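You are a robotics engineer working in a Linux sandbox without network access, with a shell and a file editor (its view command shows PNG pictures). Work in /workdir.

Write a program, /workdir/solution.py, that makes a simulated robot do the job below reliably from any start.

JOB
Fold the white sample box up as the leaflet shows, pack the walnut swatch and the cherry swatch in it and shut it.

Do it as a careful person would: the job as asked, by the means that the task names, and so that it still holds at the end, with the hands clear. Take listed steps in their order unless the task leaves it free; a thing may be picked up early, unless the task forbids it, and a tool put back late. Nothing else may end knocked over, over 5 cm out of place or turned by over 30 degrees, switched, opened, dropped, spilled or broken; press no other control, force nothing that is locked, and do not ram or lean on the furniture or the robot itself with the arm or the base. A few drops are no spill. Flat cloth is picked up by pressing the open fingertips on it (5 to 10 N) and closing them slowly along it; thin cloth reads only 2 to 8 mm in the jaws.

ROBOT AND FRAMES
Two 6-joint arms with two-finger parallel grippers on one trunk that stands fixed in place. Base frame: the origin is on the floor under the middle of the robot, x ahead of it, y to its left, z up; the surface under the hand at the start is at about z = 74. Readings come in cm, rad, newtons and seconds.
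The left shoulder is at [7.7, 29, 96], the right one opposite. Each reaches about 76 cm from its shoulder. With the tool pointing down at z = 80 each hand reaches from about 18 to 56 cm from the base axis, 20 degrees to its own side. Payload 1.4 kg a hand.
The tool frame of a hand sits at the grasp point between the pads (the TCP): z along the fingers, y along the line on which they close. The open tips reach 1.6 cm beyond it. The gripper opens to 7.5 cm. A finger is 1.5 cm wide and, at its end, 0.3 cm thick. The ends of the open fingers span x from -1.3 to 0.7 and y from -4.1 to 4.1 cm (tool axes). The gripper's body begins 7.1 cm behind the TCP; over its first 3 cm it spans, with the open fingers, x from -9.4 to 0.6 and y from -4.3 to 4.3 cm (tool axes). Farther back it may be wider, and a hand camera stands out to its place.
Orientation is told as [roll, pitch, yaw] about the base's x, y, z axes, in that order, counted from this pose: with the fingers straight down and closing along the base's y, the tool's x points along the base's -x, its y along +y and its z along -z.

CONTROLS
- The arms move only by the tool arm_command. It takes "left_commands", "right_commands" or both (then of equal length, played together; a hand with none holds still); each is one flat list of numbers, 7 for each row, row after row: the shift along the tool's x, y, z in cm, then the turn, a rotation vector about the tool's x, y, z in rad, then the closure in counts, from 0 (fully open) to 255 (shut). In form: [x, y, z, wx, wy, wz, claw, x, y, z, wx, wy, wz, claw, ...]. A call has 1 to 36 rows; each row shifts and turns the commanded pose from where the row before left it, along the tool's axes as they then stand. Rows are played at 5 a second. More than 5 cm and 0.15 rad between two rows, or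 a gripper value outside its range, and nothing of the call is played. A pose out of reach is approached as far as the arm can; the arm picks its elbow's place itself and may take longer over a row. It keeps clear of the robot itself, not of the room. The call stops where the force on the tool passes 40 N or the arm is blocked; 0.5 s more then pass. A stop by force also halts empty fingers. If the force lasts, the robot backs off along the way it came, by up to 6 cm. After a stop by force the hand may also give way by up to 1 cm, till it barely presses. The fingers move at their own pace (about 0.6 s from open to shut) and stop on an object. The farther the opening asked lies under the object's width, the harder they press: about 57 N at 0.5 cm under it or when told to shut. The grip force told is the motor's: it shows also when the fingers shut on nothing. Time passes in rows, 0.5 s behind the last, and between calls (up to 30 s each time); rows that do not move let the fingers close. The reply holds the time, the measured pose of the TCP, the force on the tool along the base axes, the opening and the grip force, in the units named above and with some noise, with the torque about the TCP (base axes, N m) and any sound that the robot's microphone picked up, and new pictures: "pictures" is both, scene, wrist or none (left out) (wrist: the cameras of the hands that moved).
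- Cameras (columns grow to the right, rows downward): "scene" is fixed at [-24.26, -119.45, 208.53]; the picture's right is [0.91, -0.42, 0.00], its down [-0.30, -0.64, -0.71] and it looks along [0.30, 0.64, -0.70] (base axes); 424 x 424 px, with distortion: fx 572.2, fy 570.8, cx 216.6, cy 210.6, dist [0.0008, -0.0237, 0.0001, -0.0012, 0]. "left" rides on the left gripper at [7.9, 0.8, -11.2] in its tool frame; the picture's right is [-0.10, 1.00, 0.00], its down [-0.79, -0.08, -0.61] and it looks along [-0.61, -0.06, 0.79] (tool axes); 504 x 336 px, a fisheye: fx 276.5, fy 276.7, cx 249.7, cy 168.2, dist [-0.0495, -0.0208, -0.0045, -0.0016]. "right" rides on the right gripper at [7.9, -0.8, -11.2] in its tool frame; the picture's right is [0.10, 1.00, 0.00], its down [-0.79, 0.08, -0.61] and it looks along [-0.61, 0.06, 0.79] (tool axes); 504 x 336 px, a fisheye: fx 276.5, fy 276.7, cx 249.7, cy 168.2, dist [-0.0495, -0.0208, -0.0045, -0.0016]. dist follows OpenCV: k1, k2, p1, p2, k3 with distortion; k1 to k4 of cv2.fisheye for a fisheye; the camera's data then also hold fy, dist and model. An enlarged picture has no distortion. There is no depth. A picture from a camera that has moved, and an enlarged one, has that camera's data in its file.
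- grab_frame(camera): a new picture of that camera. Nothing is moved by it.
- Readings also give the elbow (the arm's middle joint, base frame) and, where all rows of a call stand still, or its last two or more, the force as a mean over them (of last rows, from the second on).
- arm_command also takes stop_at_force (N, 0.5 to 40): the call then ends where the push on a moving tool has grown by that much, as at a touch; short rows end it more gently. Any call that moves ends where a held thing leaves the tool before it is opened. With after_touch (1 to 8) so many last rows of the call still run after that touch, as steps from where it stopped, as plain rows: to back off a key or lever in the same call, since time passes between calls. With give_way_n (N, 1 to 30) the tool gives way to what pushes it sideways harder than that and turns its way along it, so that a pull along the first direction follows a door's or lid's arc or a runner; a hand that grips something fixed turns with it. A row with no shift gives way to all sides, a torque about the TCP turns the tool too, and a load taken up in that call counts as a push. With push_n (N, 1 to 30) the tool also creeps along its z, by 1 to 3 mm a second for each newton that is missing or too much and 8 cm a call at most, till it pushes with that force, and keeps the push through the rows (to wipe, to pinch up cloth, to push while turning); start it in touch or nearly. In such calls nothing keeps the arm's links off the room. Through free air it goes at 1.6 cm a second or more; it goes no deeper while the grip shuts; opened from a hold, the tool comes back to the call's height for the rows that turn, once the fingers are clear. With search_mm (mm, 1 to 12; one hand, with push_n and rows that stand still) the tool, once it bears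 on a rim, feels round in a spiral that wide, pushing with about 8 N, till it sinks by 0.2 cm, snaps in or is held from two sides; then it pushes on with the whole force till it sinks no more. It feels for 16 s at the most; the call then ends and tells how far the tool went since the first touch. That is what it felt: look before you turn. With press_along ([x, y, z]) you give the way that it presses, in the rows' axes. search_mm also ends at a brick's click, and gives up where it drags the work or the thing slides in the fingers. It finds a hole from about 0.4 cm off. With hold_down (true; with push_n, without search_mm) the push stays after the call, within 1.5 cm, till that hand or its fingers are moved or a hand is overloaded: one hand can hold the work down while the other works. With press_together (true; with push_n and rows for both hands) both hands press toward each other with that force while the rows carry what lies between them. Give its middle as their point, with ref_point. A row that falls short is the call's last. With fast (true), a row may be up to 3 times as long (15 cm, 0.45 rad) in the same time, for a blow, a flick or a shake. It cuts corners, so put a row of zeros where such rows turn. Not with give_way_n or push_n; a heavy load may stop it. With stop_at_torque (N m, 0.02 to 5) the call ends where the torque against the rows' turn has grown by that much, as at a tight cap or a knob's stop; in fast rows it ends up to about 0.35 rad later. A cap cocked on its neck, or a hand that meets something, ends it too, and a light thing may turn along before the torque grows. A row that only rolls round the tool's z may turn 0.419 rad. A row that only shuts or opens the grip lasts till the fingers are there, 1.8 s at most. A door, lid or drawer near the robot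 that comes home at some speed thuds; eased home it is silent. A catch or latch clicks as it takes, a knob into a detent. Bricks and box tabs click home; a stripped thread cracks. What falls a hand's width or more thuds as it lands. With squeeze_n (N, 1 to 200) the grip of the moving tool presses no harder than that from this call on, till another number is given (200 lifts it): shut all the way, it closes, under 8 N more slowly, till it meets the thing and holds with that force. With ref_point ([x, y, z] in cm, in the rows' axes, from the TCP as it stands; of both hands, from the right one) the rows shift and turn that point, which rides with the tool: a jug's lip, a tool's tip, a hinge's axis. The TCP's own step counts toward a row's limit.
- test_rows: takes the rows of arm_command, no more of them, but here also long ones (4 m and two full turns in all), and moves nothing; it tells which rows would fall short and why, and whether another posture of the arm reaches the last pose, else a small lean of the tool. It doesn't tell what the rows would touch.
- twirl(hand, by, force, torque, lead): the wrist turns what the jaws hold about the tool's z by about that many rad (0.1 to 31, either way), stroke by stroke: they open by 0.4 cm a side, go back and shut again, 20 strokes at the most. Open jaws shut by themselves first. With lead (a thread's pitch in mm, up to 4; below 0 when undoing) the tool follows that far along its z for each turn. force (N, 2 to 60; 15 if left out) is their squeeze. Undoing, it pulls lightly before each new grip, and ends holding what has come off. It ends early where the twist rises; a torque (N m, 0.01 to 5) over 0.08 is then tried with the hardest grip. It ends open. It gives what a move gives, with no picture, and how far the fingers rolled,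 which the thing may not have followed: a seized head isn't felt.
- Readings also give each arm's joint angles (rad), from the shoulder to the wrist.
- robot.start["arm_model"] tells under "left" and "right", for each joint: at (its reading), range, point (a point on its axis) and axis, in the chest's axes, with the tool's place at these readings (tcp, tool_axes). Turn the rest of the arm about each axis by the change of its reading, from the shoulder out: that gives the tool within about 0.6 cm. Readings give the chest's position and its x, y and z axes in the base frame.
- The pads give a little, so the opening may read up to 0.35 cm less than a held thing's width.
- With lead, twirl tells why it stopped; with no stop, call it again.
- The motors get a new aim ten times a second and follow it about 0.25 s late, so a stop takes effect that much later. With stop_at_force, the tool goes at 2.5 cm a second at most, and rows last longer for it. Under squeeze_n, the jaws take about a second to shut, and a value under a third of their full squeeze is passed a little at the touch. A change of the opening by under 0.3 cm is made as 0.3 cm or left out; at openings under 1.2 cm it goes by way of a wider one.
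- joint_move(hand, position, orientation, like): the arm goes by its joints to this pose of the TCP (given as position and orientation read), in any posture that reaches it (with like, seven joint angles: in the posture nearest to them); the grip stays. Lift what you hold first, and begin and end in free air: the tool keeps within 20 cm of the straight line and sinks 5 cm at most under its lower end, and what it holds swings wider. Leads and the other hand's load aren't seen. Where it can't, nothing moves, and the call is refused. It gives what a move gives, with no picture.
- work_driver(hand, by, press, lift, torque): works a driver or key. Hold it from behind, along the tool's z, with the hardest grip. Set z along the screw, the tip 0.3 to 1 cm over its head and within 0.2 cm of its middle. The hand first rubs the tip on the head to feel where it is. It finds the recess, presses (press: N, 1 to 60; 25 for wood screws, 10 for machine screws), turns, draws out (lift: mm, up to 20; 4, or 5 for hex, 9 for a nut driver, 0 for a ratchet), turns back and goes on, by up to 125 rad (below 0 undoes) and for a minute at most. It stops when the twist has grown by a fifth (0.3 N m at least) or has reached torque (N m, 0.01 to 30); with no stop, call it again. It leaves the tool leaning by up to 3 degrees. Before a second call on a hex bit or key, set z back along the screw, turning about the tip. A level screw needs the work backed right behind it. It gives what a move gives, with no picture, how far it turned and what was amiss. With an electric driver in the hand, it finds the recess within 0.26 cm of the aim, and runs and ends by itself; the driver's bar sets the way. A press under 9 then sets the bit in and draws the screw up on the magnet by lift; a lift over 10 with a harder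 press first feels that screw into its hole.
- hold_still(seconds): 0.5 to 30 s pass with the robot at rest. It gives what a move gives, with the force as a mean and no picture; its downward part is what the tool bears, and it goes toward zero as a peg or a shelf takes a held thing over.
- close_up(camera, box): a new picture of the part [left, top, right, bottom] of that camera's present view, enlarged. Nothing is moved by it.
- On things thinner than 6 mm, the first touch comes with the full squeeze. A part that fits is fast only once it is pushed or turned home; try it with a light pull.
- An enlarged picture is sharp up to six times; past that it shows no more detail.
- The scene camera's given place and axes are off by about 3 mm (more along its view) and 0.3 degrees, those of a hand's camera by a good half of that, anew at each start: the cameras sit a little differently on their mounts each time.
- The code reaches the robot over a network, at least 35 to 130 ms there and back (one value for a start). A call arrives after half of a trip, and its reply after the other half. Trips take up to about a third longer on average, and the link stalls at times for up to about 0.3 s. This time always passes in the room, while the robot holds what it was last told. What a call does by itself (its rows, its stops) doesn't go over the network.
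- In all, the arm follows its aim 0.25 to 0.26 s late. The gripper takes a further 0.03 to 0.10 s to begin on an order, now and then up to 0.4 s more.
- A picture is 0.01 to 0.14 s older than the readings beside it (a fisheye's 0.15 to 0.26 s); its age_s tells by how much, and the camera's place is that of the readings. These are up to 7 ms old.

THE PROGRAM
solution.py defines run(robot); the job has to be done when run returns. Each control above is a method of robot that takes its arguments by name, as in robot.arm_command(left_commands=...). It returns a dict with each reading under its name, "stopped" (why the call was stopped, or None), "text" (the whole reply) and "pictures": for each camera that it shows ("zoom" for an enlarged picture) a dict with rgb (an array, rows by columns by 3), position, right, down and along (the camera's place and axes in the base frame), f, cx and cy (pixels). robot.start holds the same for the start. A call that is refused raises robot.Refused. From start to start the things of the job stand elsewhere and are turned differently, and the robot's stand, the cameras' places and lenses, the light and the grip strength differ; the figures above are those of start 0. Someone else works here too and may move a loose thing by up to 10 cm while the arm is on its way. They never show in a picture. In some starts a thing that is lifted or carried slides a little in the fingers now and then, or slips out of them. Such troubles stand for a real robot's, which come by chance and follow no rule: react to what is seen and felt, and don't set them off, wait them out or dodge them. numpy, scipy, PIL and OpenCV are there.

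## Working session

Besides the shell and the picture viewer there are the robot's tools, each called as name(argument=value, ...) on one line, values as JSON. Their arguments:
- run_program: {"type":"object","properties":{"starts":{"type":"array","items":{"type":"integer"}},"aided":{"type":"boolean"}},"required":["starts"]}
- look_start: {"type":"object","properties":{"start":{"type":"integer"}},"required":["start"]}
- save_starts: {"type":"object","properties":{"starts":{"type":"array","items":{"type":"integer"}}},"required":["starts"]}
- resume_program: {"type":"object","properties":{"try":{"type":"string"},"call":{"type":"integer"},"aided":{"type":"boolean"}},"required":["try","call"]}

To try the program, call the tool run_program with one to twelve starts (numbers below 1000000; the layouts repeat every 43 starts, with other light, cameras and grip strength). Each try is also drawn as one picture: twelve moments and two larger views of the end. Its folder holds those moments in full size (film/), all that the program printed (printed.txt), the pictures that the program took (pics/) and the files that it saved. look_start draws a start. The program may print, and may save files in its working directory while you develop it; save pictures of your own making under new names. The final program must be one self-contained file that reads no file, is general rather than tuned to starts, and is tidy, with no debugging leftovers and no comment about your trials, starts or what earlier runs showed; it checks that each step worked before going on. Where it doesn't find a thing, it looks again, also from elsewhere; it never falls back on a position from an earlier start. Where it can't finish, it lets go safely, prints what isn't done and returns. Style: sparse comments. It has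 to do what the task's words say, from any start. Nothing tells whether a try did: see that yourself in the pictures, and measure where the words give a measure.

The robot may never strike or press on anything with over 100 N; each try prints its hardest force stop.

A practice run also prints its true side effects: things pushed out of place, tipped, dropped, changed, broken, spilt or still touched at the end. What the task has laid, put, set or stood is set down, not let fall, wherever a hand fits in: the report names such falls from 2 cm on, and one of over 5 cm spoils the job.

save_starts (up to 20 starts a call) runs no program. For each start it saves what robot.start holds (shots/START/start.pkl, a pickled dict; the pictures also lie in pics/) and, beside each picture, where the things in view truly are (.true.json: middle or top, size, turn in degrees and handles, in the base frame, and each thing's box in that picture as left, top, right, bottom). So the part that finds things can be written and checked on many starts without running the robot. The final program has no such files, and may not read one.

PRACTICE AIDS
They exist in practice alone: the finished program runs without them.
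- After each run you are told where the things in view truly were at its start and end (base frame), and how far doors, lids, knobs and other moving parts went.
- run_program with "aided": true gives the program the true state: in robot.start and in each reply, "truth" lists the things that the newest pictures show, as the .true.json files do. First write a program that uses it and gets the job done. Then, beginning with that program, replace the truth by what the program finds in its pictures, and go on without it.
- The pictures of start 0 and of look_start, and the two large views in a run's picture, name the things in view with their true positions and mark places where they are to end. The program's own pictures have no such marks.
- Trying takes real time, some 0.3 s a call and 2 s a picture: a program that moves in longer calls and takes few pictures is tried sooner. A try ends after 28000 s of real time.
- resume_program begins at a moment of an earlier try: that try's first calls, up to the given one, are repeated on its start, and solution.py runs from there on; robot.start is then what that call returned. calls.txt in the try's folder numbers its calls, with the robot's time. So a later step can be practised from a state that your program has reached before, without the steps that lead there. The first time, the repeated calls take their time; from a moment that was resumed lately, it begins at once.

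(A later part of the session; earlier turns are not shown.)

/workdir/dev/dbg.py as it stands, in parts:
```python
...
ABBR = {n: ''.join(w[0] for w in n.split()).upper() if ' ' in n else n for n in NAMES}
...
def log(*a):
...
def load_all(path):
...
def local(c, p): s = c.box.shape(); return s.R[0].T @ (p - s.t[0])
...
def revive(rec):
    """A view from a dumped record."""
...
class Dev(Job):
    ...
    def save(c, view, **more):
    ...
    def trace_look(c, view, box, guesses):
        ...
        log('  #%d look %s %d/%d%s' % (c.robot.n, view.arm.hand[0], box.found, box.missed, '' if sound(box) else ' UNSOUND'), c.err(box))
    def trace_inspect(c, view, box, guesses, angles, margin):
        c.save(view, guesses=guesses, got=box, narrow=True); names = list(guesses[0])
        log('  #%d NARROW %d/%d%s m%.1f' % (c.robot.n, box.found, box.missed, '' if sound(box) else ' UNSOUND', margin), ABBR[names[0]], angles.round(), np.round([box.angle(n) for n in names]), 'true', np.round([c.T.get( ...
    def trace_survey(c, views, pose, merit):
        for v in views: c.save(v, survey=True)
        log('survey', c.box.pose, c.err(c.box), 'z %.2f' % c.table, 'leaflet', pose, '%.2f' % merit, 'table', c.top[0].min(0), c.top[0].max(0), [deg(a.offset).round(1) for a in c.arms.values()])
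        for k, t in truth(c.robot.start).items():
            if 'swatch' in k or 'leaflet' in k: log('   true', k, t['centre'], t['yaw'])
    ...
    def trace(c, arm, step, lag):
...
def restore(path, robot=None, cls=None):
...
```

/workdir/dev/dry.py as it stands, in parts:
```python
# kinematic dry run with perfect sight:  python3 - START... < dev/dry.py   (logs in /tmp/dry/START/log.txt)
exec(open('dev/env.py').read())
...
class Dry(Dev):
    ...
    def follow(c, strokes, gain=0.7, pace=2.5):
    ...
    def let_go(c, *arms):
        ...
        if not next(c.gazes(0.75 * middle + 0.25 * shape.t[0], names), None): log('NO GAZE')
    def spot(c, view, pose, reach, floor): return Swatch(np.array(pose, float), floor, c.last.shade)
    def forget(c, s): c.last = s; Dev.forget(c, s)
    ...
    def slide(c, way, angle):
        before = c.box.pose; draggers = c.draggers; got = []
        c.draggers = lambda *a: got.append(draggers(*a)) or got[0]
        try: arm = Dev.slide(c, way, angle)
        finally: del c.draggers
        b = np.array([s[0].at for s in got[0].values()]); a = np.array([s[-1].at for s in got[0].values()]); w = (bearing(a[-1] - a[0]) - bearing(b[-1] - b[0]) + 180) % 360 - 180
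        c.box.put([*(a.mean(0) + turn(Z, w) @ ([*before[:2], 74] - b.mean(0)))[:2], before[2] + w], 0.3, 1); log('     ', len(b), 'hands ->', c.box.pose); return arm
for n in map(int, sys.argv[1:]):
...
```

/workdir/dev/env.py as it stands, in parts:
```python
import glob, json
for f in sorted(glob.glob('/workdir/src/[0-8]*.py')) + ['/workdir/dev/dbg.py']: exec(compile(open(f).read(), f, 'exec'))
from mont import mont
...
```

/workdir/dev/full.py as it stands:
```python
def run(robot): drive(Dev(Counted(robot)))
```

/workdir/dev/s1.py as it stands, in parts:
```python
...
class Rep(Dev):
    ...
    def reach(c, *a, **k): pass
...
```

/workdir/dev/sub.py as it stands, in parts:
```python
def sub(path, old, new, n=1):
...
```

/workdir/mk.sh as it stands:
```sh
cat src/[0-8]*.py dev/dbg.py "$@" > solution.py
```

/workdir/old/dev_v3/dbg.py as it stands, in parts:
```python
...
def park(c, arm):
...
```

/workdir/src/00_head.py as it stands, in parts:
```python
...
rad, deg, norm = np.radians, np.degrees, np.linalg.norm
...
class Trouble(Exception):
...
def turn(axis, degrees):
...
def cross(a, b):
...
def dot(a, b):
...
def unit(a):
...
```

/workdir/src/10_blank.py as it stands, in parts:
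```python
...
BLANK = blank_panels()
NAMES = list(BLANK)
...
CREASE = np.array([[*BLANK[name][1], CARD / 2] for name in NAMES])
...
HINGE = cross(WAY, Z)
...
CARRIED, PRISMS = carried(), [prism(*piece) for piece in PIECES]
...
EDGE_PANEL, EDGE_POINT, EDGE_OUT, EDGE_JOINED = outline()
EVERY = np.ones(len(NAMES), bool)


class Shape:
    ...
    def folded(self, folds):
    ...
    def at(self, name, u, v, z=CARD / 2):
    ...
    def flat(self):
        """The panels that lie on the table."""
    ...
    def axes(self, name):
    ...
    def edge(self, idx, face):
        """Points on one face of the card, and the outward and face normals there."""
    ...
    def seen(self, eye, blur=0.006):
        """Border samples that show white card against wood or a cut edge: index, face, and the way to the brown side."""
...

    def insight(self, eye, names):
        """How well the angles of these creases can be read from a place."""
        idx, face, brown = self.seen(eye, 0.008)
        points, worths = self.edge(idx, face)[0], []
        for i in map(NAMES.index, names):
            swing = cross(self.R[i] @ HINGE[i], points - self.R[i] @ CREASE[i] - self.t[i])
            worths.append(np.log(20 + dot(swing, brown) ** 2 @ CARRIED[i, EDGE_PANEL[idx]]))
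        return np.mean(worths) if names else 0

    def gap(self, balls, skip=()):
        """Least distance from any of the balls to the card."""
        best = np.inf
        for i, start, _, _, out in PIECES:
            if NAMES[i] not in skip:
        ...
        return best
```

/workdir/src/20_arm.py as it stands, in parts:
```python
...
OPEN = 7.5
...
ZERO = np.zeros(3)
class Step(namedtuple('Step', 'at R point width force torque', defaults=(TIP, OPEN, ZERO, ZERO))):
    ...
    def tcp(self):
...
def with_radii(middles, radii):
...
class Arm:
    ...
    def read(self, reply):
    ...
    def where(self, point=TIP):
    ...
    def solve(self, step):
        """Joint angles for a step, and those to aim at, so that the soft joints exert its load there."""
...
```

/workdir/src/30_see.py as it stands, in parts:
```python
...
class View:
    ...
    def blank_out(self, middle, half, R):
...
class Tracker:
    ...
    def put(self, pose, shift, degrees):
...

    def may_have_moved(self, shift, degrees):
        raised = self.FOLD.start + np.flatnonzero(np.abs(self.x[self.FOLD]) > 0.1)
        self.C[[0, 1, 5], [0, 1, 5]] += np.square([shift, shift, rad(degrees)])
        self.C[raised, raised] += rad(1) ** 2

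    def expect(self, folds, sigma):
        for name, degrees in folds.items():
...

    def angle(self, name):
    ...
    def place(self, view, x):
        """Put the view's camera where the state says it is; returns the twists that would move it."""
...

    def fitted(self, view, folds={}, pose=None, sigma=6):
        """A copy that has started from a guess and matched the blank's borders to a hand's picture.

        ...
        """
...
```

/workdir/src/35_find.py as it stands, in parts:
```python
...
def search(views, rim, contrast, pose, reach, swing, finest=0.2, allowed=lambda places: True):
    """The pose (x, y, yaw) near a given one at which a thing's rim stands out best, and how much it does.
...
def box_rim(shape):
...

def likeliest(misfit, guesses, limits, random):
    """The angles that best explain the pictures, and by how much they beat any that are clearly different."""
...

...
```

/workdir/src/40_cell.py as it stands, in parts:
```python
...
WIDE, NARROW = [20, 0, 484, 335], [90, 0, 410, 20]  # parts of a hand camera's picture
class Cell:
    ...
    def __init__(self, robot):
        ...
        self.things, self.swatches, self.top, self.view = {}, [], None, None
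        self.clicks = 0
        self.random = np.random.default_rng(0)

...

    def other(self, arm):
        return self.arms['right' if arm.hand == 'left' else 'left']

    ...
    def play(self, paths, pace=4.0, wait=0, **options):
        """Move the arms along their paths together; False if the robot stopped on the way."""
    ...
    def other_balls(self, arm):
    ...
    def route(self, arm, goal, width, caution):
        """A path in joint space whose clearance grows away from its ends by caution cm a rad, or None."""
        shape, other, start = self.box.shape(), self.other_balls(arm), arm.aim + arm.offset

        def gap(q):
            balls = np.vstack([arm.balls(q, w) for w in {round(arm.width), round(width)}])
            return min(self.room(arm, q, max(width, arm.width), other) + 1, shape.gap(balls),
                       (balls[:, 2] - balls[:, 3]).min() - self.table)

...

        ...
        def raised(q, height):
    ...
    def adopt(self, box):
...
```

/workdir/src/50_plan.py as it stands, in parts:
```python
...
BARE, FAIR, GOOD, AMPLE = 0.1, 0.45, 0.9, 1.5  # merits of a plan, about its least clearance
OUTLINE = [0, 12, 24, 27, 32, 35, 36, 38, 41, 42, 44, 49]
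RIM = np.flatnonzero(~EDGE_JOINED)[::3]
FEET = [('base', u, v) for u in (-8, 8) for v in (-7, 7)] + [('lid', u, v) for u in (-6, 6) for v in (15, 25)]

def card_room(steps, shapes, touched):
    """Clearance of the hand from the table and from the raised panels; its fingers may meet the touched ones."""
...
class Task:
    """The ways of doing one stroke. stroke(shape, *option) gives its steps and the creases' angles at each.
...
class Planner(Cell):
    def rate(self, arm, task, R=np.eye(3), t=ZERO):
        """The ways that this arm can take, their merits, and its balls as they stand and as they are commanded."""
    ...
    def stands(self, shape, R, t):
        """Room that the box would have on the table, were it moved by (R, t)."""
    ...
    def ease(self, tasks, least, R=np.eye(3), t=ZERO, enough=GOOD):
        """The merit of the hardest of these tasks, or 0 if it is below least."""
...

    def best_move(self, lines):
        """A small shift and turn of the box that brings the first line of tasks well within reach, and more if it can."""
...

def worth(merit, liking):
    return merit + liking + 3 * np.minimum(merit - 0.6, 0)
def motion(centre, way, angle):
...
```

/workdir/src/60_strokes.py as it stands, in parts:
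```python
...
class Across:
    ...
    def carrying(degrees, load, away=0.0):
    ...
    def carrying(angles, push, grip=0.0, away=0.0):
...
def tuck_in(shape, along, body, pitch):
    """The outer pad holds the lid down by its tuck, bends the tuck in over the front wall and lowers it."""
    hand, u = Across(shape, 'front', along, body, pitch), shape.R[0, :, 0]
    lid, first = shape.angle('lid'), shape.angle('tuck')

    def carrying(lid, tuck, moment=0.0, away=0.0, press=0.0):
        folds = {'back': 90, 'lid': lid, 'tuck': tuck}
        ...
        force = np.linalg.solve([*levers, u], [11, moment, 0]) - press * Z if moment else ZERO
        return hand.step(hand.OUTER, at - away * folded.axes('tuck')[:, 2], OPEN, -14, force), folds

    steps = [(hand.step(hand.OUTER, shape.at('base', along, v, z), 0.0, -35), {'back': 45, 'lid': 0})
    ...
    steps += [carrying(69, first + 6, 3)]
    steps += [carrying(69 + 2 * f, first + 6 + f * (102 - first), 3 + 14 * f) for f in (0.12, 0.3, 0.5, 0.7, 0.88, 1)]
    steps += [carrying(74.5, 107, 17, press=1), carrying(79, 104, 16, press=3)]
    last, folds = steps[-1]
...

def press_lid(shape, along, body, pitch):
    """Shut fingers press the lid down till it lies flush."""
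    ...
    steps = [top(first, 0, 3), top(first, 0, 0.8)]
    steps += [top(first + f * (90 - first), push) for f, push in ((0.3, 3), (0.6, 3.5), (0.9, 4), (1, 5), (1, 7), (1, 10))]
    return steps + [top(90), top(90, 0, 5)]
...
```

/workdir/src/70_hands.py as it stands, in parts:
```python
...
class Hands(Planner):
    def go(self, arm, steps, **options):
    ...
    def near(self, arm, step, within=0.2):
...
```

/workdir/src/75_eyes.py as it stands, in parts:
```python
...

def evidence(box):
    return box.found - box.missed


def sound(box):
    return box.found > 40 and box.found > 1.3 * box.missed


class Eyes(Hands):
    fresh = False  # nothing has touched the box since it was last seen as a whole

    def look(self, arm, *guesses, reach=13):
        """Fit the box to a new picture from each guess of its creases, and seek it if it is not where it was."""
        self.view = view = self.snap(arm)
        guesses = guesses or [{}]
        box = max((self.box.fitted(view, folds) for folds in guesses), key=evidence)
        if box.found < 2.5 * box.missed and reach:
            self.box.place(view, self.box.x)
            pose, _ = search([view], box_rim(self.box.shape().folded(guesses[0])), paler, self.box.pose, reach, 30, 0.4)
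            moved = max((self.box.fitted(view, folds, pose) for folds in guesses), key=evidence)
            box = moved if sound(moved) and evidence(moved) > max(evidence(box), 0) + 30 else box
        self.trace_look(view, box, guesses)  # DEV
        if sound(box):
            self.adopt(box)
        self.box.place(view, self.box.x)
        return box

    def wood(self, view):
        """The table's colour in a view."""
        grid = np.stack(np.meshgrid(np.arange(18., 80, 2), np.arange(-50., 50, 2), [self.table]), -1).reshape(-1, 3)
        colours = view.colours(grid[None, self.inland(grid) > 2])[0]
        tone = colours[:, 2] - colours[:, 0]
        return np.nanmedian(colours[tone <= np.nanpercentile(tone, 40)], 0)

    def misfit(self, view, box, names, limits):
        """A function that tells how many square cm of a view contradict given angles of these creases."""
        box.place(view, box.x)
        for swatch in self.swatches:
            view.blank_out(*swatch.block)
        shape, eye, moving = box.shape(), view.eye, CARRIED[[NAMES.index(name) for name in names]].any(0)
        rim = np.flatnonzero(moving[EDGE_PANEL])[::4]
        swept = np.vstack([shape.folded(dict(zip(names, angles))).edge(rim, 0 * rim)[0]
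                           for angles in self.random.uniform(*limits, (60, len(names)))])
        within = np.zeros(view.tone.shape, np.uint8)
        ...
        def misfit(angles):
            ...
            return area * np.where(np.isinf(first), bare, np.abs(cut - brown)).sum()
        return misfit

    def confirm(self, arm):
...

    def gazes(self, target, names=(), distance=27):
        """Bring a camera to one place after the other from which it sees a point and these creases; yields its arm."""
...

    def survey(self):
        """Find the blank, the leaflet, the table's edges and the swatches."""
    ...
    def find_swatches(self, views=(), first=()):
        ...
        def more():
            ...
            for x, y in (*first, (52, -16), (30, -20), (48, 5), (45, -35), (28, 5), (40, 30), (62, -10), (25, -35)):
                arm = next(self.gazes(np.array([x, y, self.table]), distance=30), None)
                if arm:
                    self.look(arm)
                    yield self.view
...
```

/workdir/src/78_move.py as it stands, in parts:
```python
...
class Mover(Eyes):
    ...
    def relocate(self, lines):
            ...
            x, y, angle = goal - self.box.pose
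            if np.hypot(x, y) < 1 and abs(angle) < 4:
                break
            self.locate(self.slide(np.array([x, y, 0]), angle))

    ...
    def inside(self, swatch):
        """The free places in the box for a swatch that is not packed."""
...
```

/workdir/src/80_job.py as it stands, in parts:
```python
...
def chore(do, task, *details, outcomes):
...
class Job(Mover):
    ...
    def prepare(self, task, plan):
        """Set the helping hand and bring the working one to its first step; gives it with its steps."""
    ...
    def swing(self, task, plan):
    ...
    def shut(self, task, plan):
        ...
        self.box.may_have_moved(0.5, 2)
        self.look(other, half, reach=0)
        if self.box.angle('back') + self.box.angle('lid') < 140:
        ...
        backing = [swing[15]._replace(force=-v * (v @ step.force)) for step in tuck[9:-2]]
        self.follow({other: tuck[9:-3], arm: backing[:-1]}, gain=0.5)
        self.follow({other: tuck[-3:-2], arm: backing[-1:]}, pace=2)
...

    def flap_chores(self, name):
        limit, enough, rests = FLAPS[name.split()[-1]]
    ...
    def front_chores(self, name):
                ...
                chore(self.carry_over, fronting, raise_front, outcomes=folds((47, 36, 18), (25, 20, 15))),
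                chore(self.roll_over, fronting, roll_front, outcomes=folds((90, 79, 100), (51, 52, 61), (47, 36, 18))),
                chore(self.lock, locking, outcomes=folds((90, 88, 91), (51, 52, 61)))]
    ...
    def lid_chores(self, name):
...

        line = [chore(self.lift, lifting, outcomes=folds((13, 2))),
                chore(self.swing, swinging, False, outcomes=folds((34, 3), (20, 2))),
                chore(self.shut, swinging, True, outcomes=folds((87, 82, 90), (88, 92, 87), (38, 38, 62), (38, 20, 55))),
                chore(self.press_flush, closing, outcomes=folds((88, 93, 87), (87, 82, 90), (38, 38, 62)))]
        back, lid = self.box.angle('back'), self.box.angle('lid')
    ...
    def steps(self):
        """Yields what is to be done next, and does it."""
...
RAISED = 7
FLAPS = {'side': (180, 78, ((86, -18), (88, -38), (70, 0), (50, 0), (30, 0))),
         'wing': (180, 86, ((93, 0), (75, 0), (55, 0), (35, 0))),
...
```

```bash
cd /workdir && cat dev/sub.py && cat > /tmp/ed.py <<'E'
import sys; sys.path.insert(0, '/workdir/dev')
from sub import sub
def between(path, a, b, new):
    s = open(path).read(); i = s.index(a); j = s.index(b, i) if b else len(s); open(path, 'w').write(s[:i] + new + s[j:])

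between('src/10_blank.py', '    def insight(', '    def gap(', '''    def insight(self, eye, target, names):
        """How well the angles of these creases can be told apart by a camera that looks at a point."""
        idx, face, brown = self.seen(eye, 0.008)
        points = self.edge(idx, face)[0]
        within = unit(points - eye) @ unit(target - eye) > 0.83
        swings = np.array([dot(cross(self.R[i] @ HINGE[i], points - self.R[i] @ CREASE[i] - self.t[i]), brown)
                           * CARRIED[i, EDGE_PANEL[idx]] * within for i in map(NAMES.index, names)])
        return np.linalg.slogdet(20 * np.eye(len(names)) + swings @ swings.T)[1] / len(names)

    def differs(self, other):
        return norm(self.edge(RIM, 0 * RIM)[0] - other.edge(RIM, 0 * RIM)[0], axis=1).max() > 0.9

''')
sub('src/10_blank.py', "EVERY = np.ones(len(NAMES), bool)\n", "RIM, EVERY = np.flatnonzero(~EDGE_JOINED)[::3], np.ones(len(NAMES), bool)\n")
sub('src/50_plan.py', "RIM = np.flatnonzero(~EDGE_JOINED)[::3]\n", "")
between('src/30_see.py', '    def may_have_moved(', '    def expect(', '''    def may_have_moved(self, shift, degrees):
        self.C[[0, 1, 5], [0, 1, 5]] += np.square([shift, shift, rad(degrees)])

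''')
sub('src/30_see.py', "def fitted(self, view, folds={}, pose=None, sigma=6):", "def fitted(self, view, folds={}, pose=None, sigma=5):")
between('src/35_find.py', 'def likeliest(', None, '''def likeliest(misfit, guesses, random):
    """The angles within the range of some guesses that have the least misfit."""
    tried, limits, n = {}, (guesses.min(0) - 15, guesses.max(0) + 15), guesses.shape[1]

    def cost(angles):
        if (key := tuple(np.clip(angles, *limits).round(1))) not in tried:
            tried[key] = misfit(key) + 0.3 * np.minimum(np.abs(guesses - key) / 30, 1).sum(1).min()
        return tried[key]

    def leaders(count):
        found = []
        for key in sorted(tried, key=tried.get):
            if len(found) < count and all(np.abs(np.subtract(key, other)).max() > 12 for other in found):
                found.append(key)
        return np.array(found)

    for angles in [*guesses, *random.uniform(*limits, (40 * n * n, n))]:
        cost(angles)
    ways = [*np.eye(n), *np.diff(np.eye(n), axis=0)]
    for count, step in ((6, 6), (4, 4), (3, 2)):
        for angles in leaders(count):
            for way in ways + ways[:n]:
                angles = min((angles + k * step * way for k in range(-3, 4)), key=cost).clip(*limits)
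    return leaders(3)


''')
sub('src/40_cell.py', "        self.clicks = 0\n", "        self.clicks, self.doubts = 0, []\n")
sub('src/40_cell.py', "    def other(self, arm):", '''    def shapes(self):
        """The box as it is believed to be, and as it may be instead."""
        shape = self.box.shape()
        return [shape] + [other for other in map(shape.folded, self.doubts) if other.differs(shape)]

    def other(self, arm):''')
sub('src/40_cell.py', "shape, other, start = self.box.shape(), self.other_balls(arm)", "shapes, other, start = self.shapes(), self.other_balls(arm)")
sub('src/40_cell.py', "+ 1, shape.gap(balls),\n", "+ 1, *(shape.gap(balls) for shape in shapes),\n")

between('src/75_eyes.py', 'def evidence(', '    def wood(', '''def evidence(box):
    return box.found - 1.5 * box.missed


def sound(box, odds=1.3):
    return box.found > 40 and box.found > odds * box.missed


class Eyes(Hands):
    fresh = False  # nothing has touched the box since it was last seen as a whole

    def fit(self, views, folds, pose=None):
        box = self.box.fitted(views[0], folds, pose)
        for view in views[1:]:
            found, missed = box.found, box.missed
            box = box.fitted(view, {name: box.angle(name) for name in folds}, sigma=3)
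            box.found, box.missed = box.found + found, box.missed + missed
        return box

    def match(self, views, guesses, reach=14):
        """The box fitted to pictures from each guess of its creases, and sought if it is not where it was."""
        fits = [self.fit(views, folds) for folds in guesses]
        best = max(fits, key=evidence)
        for i, folds in enumerate(guesses if reach and best.found < 2.5 * best.missed else ()):
            self.box.place(views[0], self.box.x)
            pose, _ = search(views[:1], box_rim(self.box.shape().folded(folds)), paler, self.box.pose, reach, 36, 0.4)
            moved = self.fit(views, folds, pose)
            if sound(moved) and evidence(moved) > max(evidence(fits[i]), 0) + 30:
                fits[i] = moved
        return fits

    def look(self, arm, folds={}, reach=14):
        self.view = self.snap(arm)
        box, = self.match([self.view], [folds], reach)
        self.trace_look(self.view, box, [folds])  # DEV
        if sound(box):
            self.adopt(box)
        self.box.place(self.view, self.box.x)
        return box

''')
between('src/75_eyes.py', '    def misfit(', '        for swatch in self.swatches:\n            view.blank_out(*swatch.block)\n        shape, eye', '''    def suggest(self, view, box, guesses):
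        """Angles of the guessed creases that put card where a view is white, and cut edges or table where it is brown."""
        names, starts, view = list(guesses[0]), np.array([list(folds.values()) for folds in guesses]), deepcopy(view)
        box.place(view, box.x)
''')
sub('src/75_eyes.py', "self.random.uniform(*limits, (60, len(names)))])", "self.random.uniform(starts.min(0) - 15, starts.max(0) + 15, (60, len(names)))])")
sub('src/75_eyes.py', "        return misfit\n", "        return [dict(zip(names, angles)) for angles in likeliest(misfit, starts, self.random)]\n")
between('src/75_eyes.py', '    def gazes(', '    def survey(', '''    def peer(self, target, tried, names=(), distance=27):
        """Bring a camera to a place apart from the tried ones where it sees a point and these creases; gives its arm."""
        shapes, choices = self.shapes(), []
        task = Task(shapes[0], gaze, product([target], distance + np.array([0, -5, 6]), range(-120, 121, 30), (0, 15, 30, 45)))
        task.room = np.min([card_room(task.steps, {0: shape}, ()) - 1 for shape in shapes], 0)
        eyes = task.steps.tcp[:, 0] + task.steps.R[:, 0] @ [7.9, 0, -11.2]
        merits = [(shapes[0].insight(eye, target, names) if names else 0) - abs(far - distance) / 8 - lean / 60
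                  - max(16 - shapes[0].gap(with_radii(eye[None], 0)), 0) / 3 - sum(max(3 - norm(eye - e) / 6, 0) for e in tried)
                  for eye, (_, far, _, lean) in zip(eyes, task.options)]
        for arm in self.arms.values():
            good, room, _ = self.rate(arm, task)
            for i in good[room > GOOD]:
                step, = task.way(shapes[0], task.options[i])
                choices.append((0.4 * norm(arm.solve(step)[0] - arm.q) - merits[i], i, arm.hand, step))
        for _, i, hand, step in sorted(choices)[:4]:
            tried.append(eyes[i])
            self.let_go(*self.arms.values())
            with suppress(Trouble):
                self.park(self.other(self.arms[hand]))
                self.reach(self.arms[hand], step, wait=2)
                return self.arms[hand]

    def locate(self, arm=None):
        """Find the box again: from where a hand is, else from better places."""
        self.box.may_have_moved(0.4, 1.5)
        self.fresh, tried = False, []
        if not arm or not sound(self.look(arm), 2.5):
            for distance in (27, 27, 33, 33, 33):
                if (arm := self.peer(self.box.shape().t[0], tried, distance=distance)) and sound(self.look(arm)):
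                    self.fresh = True
                    return
            raise Trouble('the box cannot be made out')

    def inspect(self, *guesses):
        """Find out where the box is and which guess of some creases holds, from as many places as it takes."""
        names, tried, self.fresh = list(guesses[0]), [], False
        guesses = self.doubts = [{name: folds[name] for name in names} for folds in guesses]
        scores = 25.0 * (np.arange(len(guesses)) == 0)
        self.box.expect({name: angle for name in NAMES if abs(angle := self.box.angle(name)) > 20}, 1.2)
        self.box.expect(guesses[0], 5)
        for attempt, distance in enumerate((27, 27, 27, 33, 33, 33)):
            shape = self.box.shape()
            middle = np.mean([shape.at(name, *np.mean(BLANK[name][3][0], 0)) for name in names], 0)
            if not (arm := self.peer(0.75 * middle + 0.25 * shape.t[0], tried, names, distance)):
                continue
            self.box.may_have_moved(0.4, 1.5)
            views = self.snap(arm), self.snap(arm, NARROW)
            fits = self.match(views, guesses)
            if not sound(best := max(fits, key=evidence), 5):
                more = self.suggest(views[1], best, guesses)
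                fits += [self.fit(views, folds, best.pose) for folds in more]
                guesses, scores = guesses + more, np.r_[scores, [scores.max() - 60] * len(more)]
            if sound(max(fits, key=evidence)):
                scores = scores + [evidence(box) for box in fits]
                order = np.argsort(-scores)[:6]
                fits, scores = [fits[i] for i in order], scores[order]
                guesses = [{name: box.angle(name) for name in names} for box in fits]
                lead = scores[0] - max((s for s, box in zip(scores, fits) if box.shape().differs(fits[0].shape())), default=-1e3)
                self.fresh = sound(fits[0])
                if self.fresh:
                    self.adopt(fits[0])
            self.trace_inspect(views, fits, scores, names)  # DEV
            if self.fresh and (lead > 60 and sound(fits[0], 3) or attempt >= 2):
                self.box.expect(guesses[0], 1.2)
                self.doubts = []
                return
        raise Trouble('the box cannot be made out')

''')
sub('src/75_eyes.py', "                arm = next(self.gazes(np.array([x, y, self.table]), distance=30), None)\n                if arm:\n", "                if arm := self.peer(np.array([x, y, self.table]), [], distance=30):\n")
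between('dev/dbg.py', '    def trace_inspect(', '    def trace_survey(', '''    def trace_inspect(c, views, fits, scores, names):
        box = fits[0]; c.save(views[0], got=box, doubts=c.doubts); c.save(views[1], got=box, narrow=True)
        log('  #%d NARROW%s' % (c.robot.n, '' if sound(box) else ' UNSOUND'), ABBR[names[0]], np.round([box.angle(n) for n in names]), 'true', np.round([c.T.get(n, np.nan) for n in names]), 'eye', local(c, views[1].eye).round(),
            ' '.join('%d/%d%s' % (f.found, f.missed, '*' * int(f.shape().differs(box.shape()))) for f in fits[:4]))
''')
E
python3 /tmp/ed.py && cat > dev/q5.py <<'E'
exec(open('dev/env.py').read())
# replays the first gaze of each recorded inspection through the present inspect()
class Stop(Exception): pass
class Re(Dev):
    dump = False
    def peer(c, *a, **k):
        if not c.pairs: raise Stop
        c.queue = list(c.pairs.pop(0)); return c.queue[0]['arm']
    def snap(c, arm, box=WIDE):
        r = c.queue.pop(0); c.T = r['T']; v = revive(r); c.box.place(v, c.box.x); return v
    def trace_inspect(c, views, fits, scores, names):
        c.out.append(' '.join('%d/%d%s' % (f.found, f.missed, '*' * int(f.shape().differs(fits[0].shape()))) for f in fits[:4])); c.best = fits[0]
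rng = np.random.default_rng(1); n = 0
for run in sys.argv[1:]:
    recs = load_all('runs/%s/looks.pkl' % run); groups = []
    for a, b in zip(recs, recs[1:]):
        if b.get('narrow'):
            if groups and groups[-1][-1][1]['n'] > a['n'] - 5 and groups[-1][-1][1]['guesses'] == b['guesses']: groups[-1].append((a, b))
            else: groups.append([(a, b)])
    for g in groups:
        a = g[0][0]; st = max(int(os.path.basename(p)[:-4]) for p in glob.glob('runs/%s/st/*.pkl' % run) if int(os.path.basename(p)[:-4]) < a['n'])
        c = restore('runs/%s/st/%d.pkl' % (run, st), cls=Re); c.box = deepcopy(a['box']); c.pairs = list(g); c.out = []; c.doubts = []
        c.box.expect({k: v + rng.normal(0, 1) for k, v in a['T'].items() if abs(v) > 3}, 1.2)
        guesses = [dict(x) for x in a['guesses']]; names = list(guesses[0])
        if names == ['back', 'lid']:
            for x in guesses: x['tuck'] = 44 if x['back'] > 18 else 52
            names = list(guesses[0])
        t0 = time.time(); end = 'ok'
        try: c.inspect(*guesses)
        except Stop: end = 'MORE'
        except Trouble: end = 'TROUBLE'
        T = np.array([c.T.get(k, np.nan) for k in names]); got = np.array([c.best.angle(k) for k in names]); n += 1; bad = np.nanmax(np.abs(T - got)) > 7
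        if bad or end != 'ok' or len(c.out) > 1: print(run[4:], a['n'], ABBR[names[0]], T.round(), got.round(), 'BAD' if bad else '', end, '%.0fs' % (time.time() - t0), ' | '.join(c.out), flush=True)
print(n)
E
export OMP_NUM_THREADS=1 OPENBLAS_NUM_THREADS=1
python3 - 067_start1 067_start11 067_start3 < dev/q5.py > /tmp/a.txt 2>&1 & python3 - 067_start2 067_start4 067_start9 < dev/q5.py > /tmp/b.txt 2>&1; wait; cat /tmp/a.txt /tmp/b.txt
```

```text
def sub(path, old, new, n=1):
    path = '/workdir/' + path; s = open(path).read(); assert s.count(old) == n, (path, old, s.count(old)); open(path, 'w').write(s.replace(old, new))
start1 409 front [90. 81. 98.] [ 90.  52. 100.] BAD ok 2s 530/16 484/17* 454/201* | 636/19 582/19* 536/193*
start11 354 front [51. 23. 74.] [45. 66. 41.] BAD ok 1s 672/126 608/112 590/143* 444/123*
start11 386 front [14. 32. 38.] [26. 15. 39.] BAD ok 7s 644/109 636/115 629/120 501/229*
start11 404 front [14. 32. 38.] [26. 14. 46.] BAD MORE 7s 369/102 360/100* 356/98* 192/103* | 393/70 376/61* 371/67* 220/92*
start11 435 front [15. 30. 40.] [23. 30. 30.] BAD ok 1s 614/116 489/206* 392/349*
start11 466 front [25. 33. 47.] [17. 77. 13.] BAD ok 2s 633/87 653/86* 505/203* | 853/133 739/123* 674/84*
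start11 498 front [15. 30. 44.] [21. 21. 47.] BAD ok 1s 677/75 642/92* 630/101*
start11 532 front [20. 33. 47.] [23. 36. 43.]  ok 2s 634/61 647/98* 516/196* | 782/64 674/81* 674/80*
start11 566 front [14. 32. 47.] [12. 65. 13.] BAD ok 1s 710/56 640/122* 518/110* 566/170*
start3 240 NFE [90. 88.] [93. 88.]  MORE 1s 631/48 634/45 584/37* 585/76*
42
start2 801 back [21. -2. 66.] [-3. 40. 50.] BAD ok 1s 560/97 473/108* 501/114* 522/179*
start2 879 back [40. 32. 65.] [39. 34. 62.]  ok 30s 111/401 114/527* 99/571* 95/659* | 36/299 73/312* 13/102* 11/85* | 502/110 511/105 495/118 492/132*
start2 892 back [35. 27. 58.] [38. 23. 57.]  ok 18s 50/317 49/256* 28/338* 28/250* | 99/846 62/534* 73/599* 84/553* | 334/32 36/157* 46/150* 38/171*
start4 702 back [48. 41. 65.] [45. 31. 92.] BAD ok 25s 236/90 221/85* 220/87* 198/222* | 34/171 12/101* 10/102* 31/334* | 527/55 526/76 515/80* 338/91*
start4 723 back [38. 39. 65.] [37. 39. 66.]  ok 7s 439/55 430/64* 425/65 409/94* | 743/87 600/121* 558/146* 732/95
start9 231 NFE [91. 89.] [93. 89.]  MORE 1s 604/56 559/45* 565/85* 561/84*
60
```

```bash
cd /workdir && cat > dev/ed.py <<'E'
import sys; sys.path.insert(0, '/workdir/dev')
from sub import sub
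def between(path, a, b, new):
    path = '/workdir/' + path; s = open(path).read(); i = s.index(a); j = s.index(b, i) if b else len(s); open(path, 'w').write(s[:i] + new + s[j:])
E
cat > /tmp/ed.py <<'E'
exec(open('/workdir/dev/ed.py').read())
sub('src/75_eyes.py', "            if not sound(best := max(fits, key=evidence), 5):\n", "            best = max(fits, key=evidence)\n            if not sound(best, 10 if best.shape().differs(shape) else 5):\n")
between('src/50_plan.py', '    def best_move(', 'def worth(', '''    def sure_ease(self, tasks, least, centre, way, angle):
        """As ease, for a move of the box that may end a little off."""
        merit = self.ease(tasks, least, *motion(centre, way, angle))
        for x, y, slip in ((1, 1, -3.5), (1, -1, 3.5), (-1, 1, 3.5), (-1, -1, -3.5)):
            if merit > max(least, 0.35):
                merit = 0.35 + self.ease(tasks, max(least - 0.35, BARE), *motion(centre, way + [x, y, 0], angle + slip),
                                         merit - 0.35)
        return merit * (merit > least)

    def best_move(self, lines):
        """A small shift and turn of the box that brings the first line of tasks well within reach, and more if it can."""
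        shape, (*_, yaw), best, score = self.box.shape(), self.box.pose, None, -np.inf
        centre, least = shape.t[0], min(self.stands(shape, np.eye(3), ZERO) - 0.3, 0.8)
        bonus = 0.5 * (len(lines) > 1)
        turns = (np.arange(-45, 76, 15) - yaw + 180) % 360 - 180 if 'lid' in shape.flat() else [0]
        moves = [(np.array([x, y, centre[2]]) - centre, angle)
                 for x, y, angle in product(np.arange(25, 50, 2.), np.arange(-22, 23, 4.), turns)]
        for cost, way, angle in sorted(((norm(w) / 25 + abs(a) / 50, w, a) for w, a in moves), key=lambda m: m[0]):
            if bonus - cost < score:
                break
            if settled(way, angle) or any(self.stands(shape, *motion(centre, f * way, f * angle)) < room
                                          for f, room in ((1, 1.5), (0.75, least), (0.5, least), (0.25, least))):
                continue
            if merit := self.sure_ease(lines[0], max(BARE, GOOD + (score + cost - bonus) / 2.5), centre, way, angle):
                R, t = motion(centre, way, angle)
                value = 2.5 * (merit - GOOD) - cost + 0.5 * any(self.ease(line, 0.7, R, t, 0.7) for line in lines[1:])
                if value > score:
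                    best, score = (way, angle), value
        if best is None:
            raise Trouble('there is no place for the box where both hands reach it')
        return best


def settled(way, angle):
    return norm(way) < 1 and abs(angle) < 3.5


''')
sub('src/78_move.py', '''            if np.hypot(x, y) < 1 and abs(angle) < 4:
                break
''', '''            if settled([x, y], angle):
                break
''')
between('src/60_strokes.py', "    steps += [carrying(74.5, 107, 17, press=1), carrying(79, 104, 16, press=3)]", 'def press_lid(', '''    steps += [carrying(74.5, 107, 17, press=1), carrying(79, 104, 16, press=3), carrying(80, 103, 14, press=5, lean=7)]
    steps += [lowering(*way) for way in ((83, 0.2, 5, 4), (87, -0.1, 8, 1), (90, -0.4, 10, -2), (90, -0.4, 11, -2), (90, -0.4, 0, -2))]
    return steps + [(steps[-1][0].raised(5), steps[-1][1])]


''')
sub('src/60_strokes.py', "    def carrying(lid, tuck, moment=0.0, away=0.0, press=0.0):", "    def carrying(lid, tuck, moment=0.0, away=0.0, press=0.0, lean=14):")
sub('src/60_strokes.py', '''        return hand.step(hand.OUTER, at - away * folded.axes('tuck')[:, 2], OPEN, -14, force), folds
''', '''        return hand.step(hand.OUTER, at - away * folded.axes('tuck')[:, 2], OPEN, -lean, force), folds

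    def lowering(lid, v, push, lean):
        folds = {'back': 90, 'lid': lid, 'tuck': 180 - lid}
        return hand.step(hand.INNER, shape.folded(folds).at('lid', along, 21.04 - v, 0), OPEN, -lean, -push * Z), folds
''')
sub('src/60_strokes.py', '''bends the tuck in over the front wall and lowers it."""''', '''bends the tuck in over the front wall and lowers it.
    The inner finger then presses the lid down, since the tuck holds only when it is well inside."""''')
between('src/80_job.py', "        self.follow({other: tuck[9:-3], arm: backing[:-1]}, gain=0.5)", "    def flap_chores(", '''        self.follow({other: tuck[9:-2], arm: backing}, gain=0.5)
        self.go(other, tuck[-2:], pace=2, wait=1)
        self.go(arm, swing[14:12:-1], wait=2)

    def press_flush(self, task, plan):
        arm, steps = self.prepare(task, plan)
        self.near(arm, steps[1])
        error = arm.aim + arm.offset - arm.solve(steps[1])[0]
        for step in steps[2:-2]:
            self.play({arm: [(arm.solve(step)[1] + error, 0)]}, pace=1.5, wait=1)
            self.trace(arm, step, step.at - arm.where(step.point))  # DEV
            if arm.adrift or arm.where(step.point)[2] < steps[-2].at[2] + 0.15:
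                break
        self.go(arm, steps[-2:], pace=2, wait=3)

''')
sub('src/60_strokes.py', "((0.3, 3), (0.6, 3.5), (0.9, 4), (1, 5), (1, 7), (1, 10))]", "((0.5, 3), (1, 3), (1, 4.5), (1, 6), (1, 8), (1, 10), (1, 12), (1, 15))]")
sub('src/80_job.py', '''        line = [chore(self.lift, lifting, outcomes=folds((13, 2))),
                chore(self.swing, swinging, False, outcomes=folds((34, 3), (20, 2))),
                chore(self.shut, swinging, True, outcomes=folds((87, 82, 90), (88, 92, 87), (38, 38, 62), (38, 20, 55))),
                chore(self.press_flush, closing, outcomes=folds((88, 93, 87), (87, 82, 90), (38, 38, 62)))]''',
'''        tuck = self.box.angle('tuck')
        line = [chore(self.lift, lifting, outcomes=folds((14, 0))),
                chore(self.swing, swinging, False, outcomes=folds((34, 0, min(tuck, 46)), (22, 0, tuck))),
                chore(self.shut, swinging, True,
                      outcomes=folds((88, 90, 88), (87, 81, 92), (38, 38, 65), (50, 45, 65), (38, 20, 55))),
                chore(self.press_flush, closing, outcomes=folds((88, 92, 87), (87, 82, 90), (38, 38, 65)))]''')
sub('src/80_job.py', "((86, -18), (88, -38), (70, 0), (50, 0), (30, 0))", "((87, -36), (84, -20), (70, 0), (50, 0), (30, 0))")
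sub('src/80_job.py', "outcomes=folds((90, 79, 100), (51, 52, 61), (47, 36, 18))),", "outcomes=folds((90, 79, 100), (51, 50, 62), (15, 32, 40))),")
sub('src/80_job.py', "self.look(other, half, reach=0)", "self.look(other, half, reach=0)")
E
python3 /tmp/ed.py; export OMP_NUM_THREADS=1 OPENBLAS_NUM_THREADS=1
python3 - 067_start1 067_start11 067_start3 < dev/q5.py > /tmp/a.txt 2>&1 & python3 - 067_start2 067_start4 067_start9 < dev/q5.py > /tmp/b.txt 2>&1; wait; cat /tmp/a.txt /tmp/b.txt | cut -c1-150; grep -n -A32 '^#660 SHUT' runs/067_start4/log.txt | cut -c1-170 | tail -24
```

```text
start1 409 front [90. 81. 98.] [ 90.  52. 100.] BAD ok 1s 530/16 484/17* 454/201* | 636/19 582/19* 536/193*
start11 165 FS [ 87. -38. -38.] [ 87. -37. -39.]  MORE 3s 420/50 424/50 399/35* 381/70*
start11 354 front [51. 23. 74.] [45. 66. 41.] BAD ok 3s 672/126 658/101 644/97 608/112
start11 386 front [14. 32. 38.] [26. 15. 39.] BAD ok 5s 644/109 636/115 629/120 501/229*
start11 404 front [14. 32. 38.] [26. 14. 46.] BAD MORE 5s 369/102 360/100* 356/98* 192/103* | 393/70 376/61* 371/67* 220/92*
start11 466 front [25. 33. 47.] [22. 56. 29.] BAD ok 4s 724/81 716/82 633/87* 653/86 | 808/80 861/123 805/123 793/95
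start11 532 front [20. 33. 47.] [23. 36. 43.]  ok 1s 634/61 647/98* 516/196* | 782/64 674/81* 674/80*
start11 566 front [14. 32. 47.] [12. 65. 13.] BAD ok 1s 710/56 640/122* 518/110* 566/170*
start3 240 NFE [90. 88.] [93. 88.]  MORE 1s 631/48 634/45 584/37* 585/76*
42
start2 801 back [21. -2. 66.] [20.  0. 69.]  ok 12s 602/52 602/52* 602/52* 560/97* | 411/118 411/118* 411/118* 416/113* | 456/101 447/111* 449/109* 42
start2 879 back [40. 32. 65.] [39. 34. 62.]  ok 21s 111/401 114/527* 99/571* 95/659* | 36/299 73/312* 13/102* 11/85* | 502/110 511/105 495/118 492/132
start2 892 back [35. 27. 58.] [38. 23. 57.]  ok 17s 50/317 49/256* 28/338* 28/250* | 99/846 62/534* 73/599* 84/553* | 334/32 36/157* 46/150* 38/171*
start4 179 NS [ 88. -38. -38.] [ 87. -37. -38.]  MORE 3s 805/115 806/114 803/113* 786/134
start4 702 back [48. 41. 65.] [45. 31. 92.] BAD ok 18s 236/90 221/85* 220/87* 198/222* | 34/171 12/101* 10/102* 31/334* | 527/55 526/76 515/80* 338/91
start4 723 back [38. 39. 65.] [37. 39. 66.]  ok 8s 439/55 430/64* 425/65 409/94* | 743/87 733/91 600/121* 558/146*
start9 231 NFE [91. 89.] [93. 89.]  MORE 1s 604/56 559/45* 565/85* 561/84*
60
400-      #675 l at [ 0.4  2.  14.1] lag [-0.4  0.5 -1.2] F [ 0. -2. -2.] ff [ 0. -1. -1.] w0.0 lid=34 (36.2, -10.3, -12.0)
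401-      #676 l at [ 0.4  1.2 11.4] lag [-0.4  0.5 -0.9] F [-0. -1. -3.] ff [ 0. -1. -1.] w0.0 NBE=90 lid=48 (36.2, -10.3, -12.0)
402-      #677 l at [0.1 0.8 9.2] lag [-0.1  0.4 -0.7] F [ 0. -1. -3.] ff [ 0. -1. -2.] w0.0 lid=61 (36.2, -10.3, -12.0)
403-  #679 look r 113/9 err(-0.5 0.1 1) NBE=85/90 top=25/89 inner=114/90 FFE=85/90 tuck=49/43
404-      #684 r at [ 0.2 -8.  10.9] lag [-0.2  0.  -0.2] F [-0.  0. -1.] ff [-0.  0. -1.] w7.5 tuck=47 (36.1, -10.3, -12.0)
405-      #685 r at [ 0.2 -8.   9. ] lag [-0.2 -0.3 -0. ] F [-0.  0. -1.] ff [-0.  1. -1.] w7.5 lid=67 tuck=58 (36.1, -10.2, -12.0)
406-      #689 r at [ 0.1 -7.9  8.8] lag [-0.1 -0.2 -0.2] F [-0.  1. -1.] ff [-0.  2. -1.] w7.5 tuck=66 (36.1, -10.5, -12.0)
407-      #689 l at [-0.   8.5  3.7] lag [ 0.   0.  -0.2] F [ 1. -3. -1.] ff [ 0. -2.  0.] w0.0  (36.1, -10.5, -12.0)
408-      #690 r at [ 0.1 -7.8  8.4] lag [-0.1 -0.1 -0.1] F [-0.  2. -1.] ff [ 0.  3. -1.] w7.5 tuck=74 (36.1, -10.5, -12.0)
409-      #690 l at [0.1 8.4 3.8] lag [-0.1  0.1 -0.3] F [ 1. -4. -2.] ff [ 0. -3.  0.] w0.0  (36.1, -10.5, -12.0)
410-      #691 r at [ 0.1 -7.4  7.9] lag [-0.1 -0.1 -0.1] F [-0.  3. -1.] ff [ 0.  4. -1.] w7.5 tuck=86 (36.1, -10.6, -12.0)
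411-      #691 l at [0.1 8.4 3.8] lag [-0.1  0.1 -0.3] F [ 1. -5. -2.] ff [-0. -4.  0.] w0.0  (36.1, -10.6, -12.0)
412-      #692 r at [ 0.1 -6.9  7.5] lag [-0.1 -0.2  0. ] F [-0.  4. -1.] ff [ 0.  5. -2.] w7.5 lid=68 tuck=100 (36.1, -10.6, -12.0)
413-      #692 l at [0.1 8.3 3.7] lag [-0.1  0.2 -0.2] F [ 1. -6. -2.] ff [-0. -5. -0.] w0.0  (36.1, -10.6, -12.0)
414-      #693 r at [ 0.  -6.4  7.3] lag [-0.  -0.3 -0. ] F [-0.  4. -0.] ff [ 0.  6. -2.] w7.5 tuck=112 (36.1, -10.6, -12.0)
415-      #693 l at [0.1 8.3 3.7] lag [-0.1  0.2 -0.2] F [ 1. -6. -2.] ff [ 0. -6.  0.] w0.0  (36.1, -10.6, -12.0)
416-      #694 r at [ 0.1 -6.   7.2] lag [-0.1 -0.4 -0. ] F [-0.  5. -0.] ff [ 0.  6. -2.] w7.5 tuck=121 (36.1, -10.6, -12.0)
417-      #694 l at [0.1 8.3 3.7] lag [-0.1  0.2 -0.2] F [ 1. -7. -1.] ff [-0. -6. -0.] w0.0  (36.1, -10.6, -12.0)
418-      #695 r at [ 0.1 -6.2  6.5] lag [-0.1 -0.4 -0.2] F [-0.  5. -3.] ff [ 0.  6. -2.] w7.5 lid=72 tuck=122 (36.1, -10.6, -12.0)
419-      #695 l at [0.1 8.3 3.7] lag [-0.1  0.2 -0.2] F [ 1. -7. -1.] ff [-0. -6.  0.] w0.0  (36.1, -10.6, -12.0)
420-      #696 r at [ 0.1 -6.6  4.9] lag [-0.1 -0.3  0.2] F [-0.  4. -2.] ff [ 0.  6. -4.] w7.5 lid=78 tuck=116 (36.1, -10.6, -12.0)
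421-      #696 l at [0.1 8.3 3.7] lag [-0.1  0.2 -0.2] F [ 1. -6. -1.] ff [-0. -6. -0.] w0.0  (36.1, -10.6, -12.0)
422-      #697 r at [-0.1 -7.4  4.7] lag [0.1 0.6 0.5] F [-0.  1.  0.] ff [-0. -0. -3.] w7.5 back=88 lid=80 tuck=94 (36.1, -10.6, -12.0)
423-      #697 l at [-0.   8.4  3.6] lag [ 0.   0.1 -0.1] F [ 0. -0.  0.] ff [-0.  0.  0.] w0.0  (36.1, -10.6, -12.0)
```

```bash
cd /workdir && cat > /tmp/ed.py <<'E'
exec(open('/workdir/dev/ed.py').read())
sub('src/60_strokes.py', "3 + 14 * f) for f", "3 + 11 * f) for f")
sub('src/60_strokes.py', "carrying(74.5, 107, 17, press=1), carrying(79, 104, 16, press=3), carrying(80, 103, 14, press=5, lean=7)", "carrying(74.5, 107, 14, press=1), carrying(79, 104, 13, press=3), carrying(80, 103, 12, press=5, lean=7)")
between('dev/dry.py', "    def look(", "    def spot(", '''    def look(c, arm, folds={}, reach=13):
        box = deepcopy(c.box); box.expect(folds, 1); box.found, box.missed = 200, 0; c.box = box; return box
    def inspect(c, *guesses):
        names = list(guesses[0]); c.box.expect(guesses[0], 1); shape = c.box.shape(); c.doubts = [{k: g[k] for k in names} for g in guesses]
        middle = np.mean([shape.at(name, *np.mean(BLANK[name][3][0], 0)) for name in names], 0); tried = []
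        if not c.peer(0.75 * middle + 0.25 * shape.t[0], tried, names): log('NO GAZE')
        else: log('      eye', local(c, tried[-1]).round(), len(tried))
        c.doubts = []
''')
sub('dev/dry.py', "c.box.put([*(a.mean(0) + turn(Z, w) @ ([*before[:2], 74] - b.mean(0)))[:2], before[2] + w], 0.3, 1);", "c.box.put(c.random.normal([*(a.mean(0) + turn(Z, w) @ ([*before[:2], 74] - b.mean(0)))[:2], before[2] + 0.72 * w], [0.5, 0.6, 1.2]), 0.3, 1);")
E
python3 /tmp/ed.py; export OMP_NUM_THREADS=1 OPENBLAS_NUM_THREADS=1
python3 - 3 < dev/dry.py > /tmp/a.txt 2>&1 & python3 - 1 < dev/dry.py > /tmp/b.txt 2>&1; wait; cat /tmp/a.txt /tmp/b.txt | cut -c1-150; grep -E '^#[0-9]+ [A-Z]|eye|==' /tmp/dry/1/log.txt | sed -E 's/ help .*//' | cut -c1-110
```

```text
3 finished
   sim 762 s, real 92 s; MOVE 4 slide 9 CARRY [ 4 NUDGE 0 TROUBLE 0 LIMIT 0 NO GAZE 0
1 finished
   sim 760 s, real 133 s; MOVE 4 slide 6 CARRY [ 5 NUDGE 0 TROUBLE 0 LIMIT 0 NO GAZE 0
== survey (real 0 s, cpu 0 s)
== clear (real 0 s, cpu 1 s)
#0 CARRY [ 22.5 -15.4 -48. ] shade 0.00 -> [ 50 -37   0]
#11 CARRY [ 24.    6.8 144. ] shade 1.00 -> [ 50 -37   0]
#21 CARRY [ 42. -14.   0.] shade 1.00 -> [ 50 -37   0]
== inner (real 2 s, cpu 2 s)
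#31 PINCH_UP inner: left ('inner', 0, -1, 0) merit 1.22
      eye [ -9. -30.  18.] 1
== sides (real 3 s, cpu 3 s)
#40 MOVE [37.  28.5 27. ] -> [39. 14. 30.]
#50 PINCH_UP far side: left ('far side', 3, 1, -14) merit 1.50
      eye [-11.  -1.  18.] 1
#58 CARRY_OVER far side: left ('far side', 180, 5.5, 1, 28, (12, 32)) merit 1.31
      eye [16.  5. 28.] 1
#84 PINCH_UP near side: left ('near side', 0, -1, 0) merit 1.50
      eye [-27.   9.  18.] 1
#91 CARRY_OVER near side: right ('near side', 180, -5.5, -1, 0, (12, 12)) merit 0.50
      eye [-16.   4.  28.] 1
== ears (real 29 s, cpu 28 s)
#117 TURN_EAR far back ear: left ('far back ear', -1, 18) merit 1.50
      eye [ 8.  4. 29.] 1
#139 TURN_EAR near front ear: right ('near front ear', 1, 15) merit 1.50
      eye [-14.   1.  28.] 1
#160 MOVE [39.18 13.28 26.99] -> [39. 10. -0.]
#182 TURN_EAR near back ear: left ('near back ear', 1, 15) merit 1.16
      eye [-6.  1. 29.] 1
#203 TURN_EAR far front ear: right ('far front ear', -1, 25) merit 1.50
      eye [-3. -3. 28.] 1
== front (real 45 s, cpu 44 s)
#224 CARRY_OVER front wall: right (0, -1, 0) merit 0.61
      eye [ -4. -16.  29.] 1
#244 ROLL_OVER front wall: right (0, -1, 0) merit 1.00
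      eye [-1. -4. 30.] 1
#267 LOCK front wall: left (0, -1, 0) merit 1.50
      eye [-1. -8. 30.] 1
== wings (real 49 s, cpu 48 s)
#278 MOVE [38.85  9.79 -0.93] -> [39. -2. 15.]
#290 PINCH_UP far wing: left ('far wing', 21, 1, -14) merit 1.21
      eye [14. 20. 26.] 1
#298 CARRY_OVER far wing: left ('far wing', 180, 24.5, -1, -14, (12, 12)) merit 0.50
      eye [ 6. 12. 29.] 1
#324 PINCH_UP tuck: left ('tuck', -5.5, 1, -14) merit 0.65
      eye [-6. 42. 18.] 1
#331 CARRY_OVER tuck: left ('tuck', 108, 3, 1, 0, (12, 32)) merit 1.50
      eye [-3. 30. 27.] 1
#352 MOVE [38.5  -2.47 12.06] -> [ 37. -10. -15.]
#374 PINCH_UP near wing: left ('near wing', 19.3, 1, 0) merit 1.18
      eye [-28.   9.  18.] 1
#382 CARRY_OVER near wing: left ('near wing', 180, 24.5, 1, 0, (12, 32)) merit 0.78
      eye [-13.   8.  27.] 1
== back (real 124 s, cpu 120 s)
#407 LIFT back wall: left ('near wing', -1, 0) merit 1.50
      eye [-5. -3. 24.] 1
#423 SWING back wall: left (0, -90, 55, False) merit 1.18
      eye [-2. 22. 31.] 1
== pack (real 129 s, cpu 124 s)
#440 CARRY [ 38. -28.   0.] shade 0.00 -> [34.52 -8.6  78.31]
#451 CARRY [ 50. -37.   0.] shade 1.00 -> [ 41.77 -10.09  78.31]
== lid (real 129 s, cpu 125 s)
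#461 SHUT lid: left (-3, -30, 55, True) merit 1.33
      eye [-20.  -4.  21.] 1
#498 PRESS_FLUSH lid: right (0, -1, 0) merit 1.50
      eye [-15.  -3.  25.] 1
```

```bash
cd /workdir && sh mk.sh dev/full.py && export OMP_NUM_THREADS=1 OPENBLAS_NUM_THREADS=1 && (nohup nice -n 19 python3 - 18 19 20 21 22 23 24 25 26 27 28 29 30 31 32 33 34 35 36 37 38 39 < dev/dry.py > /tmp/dry_a.txt 2>&1 &)
```

```text
(no output)
```

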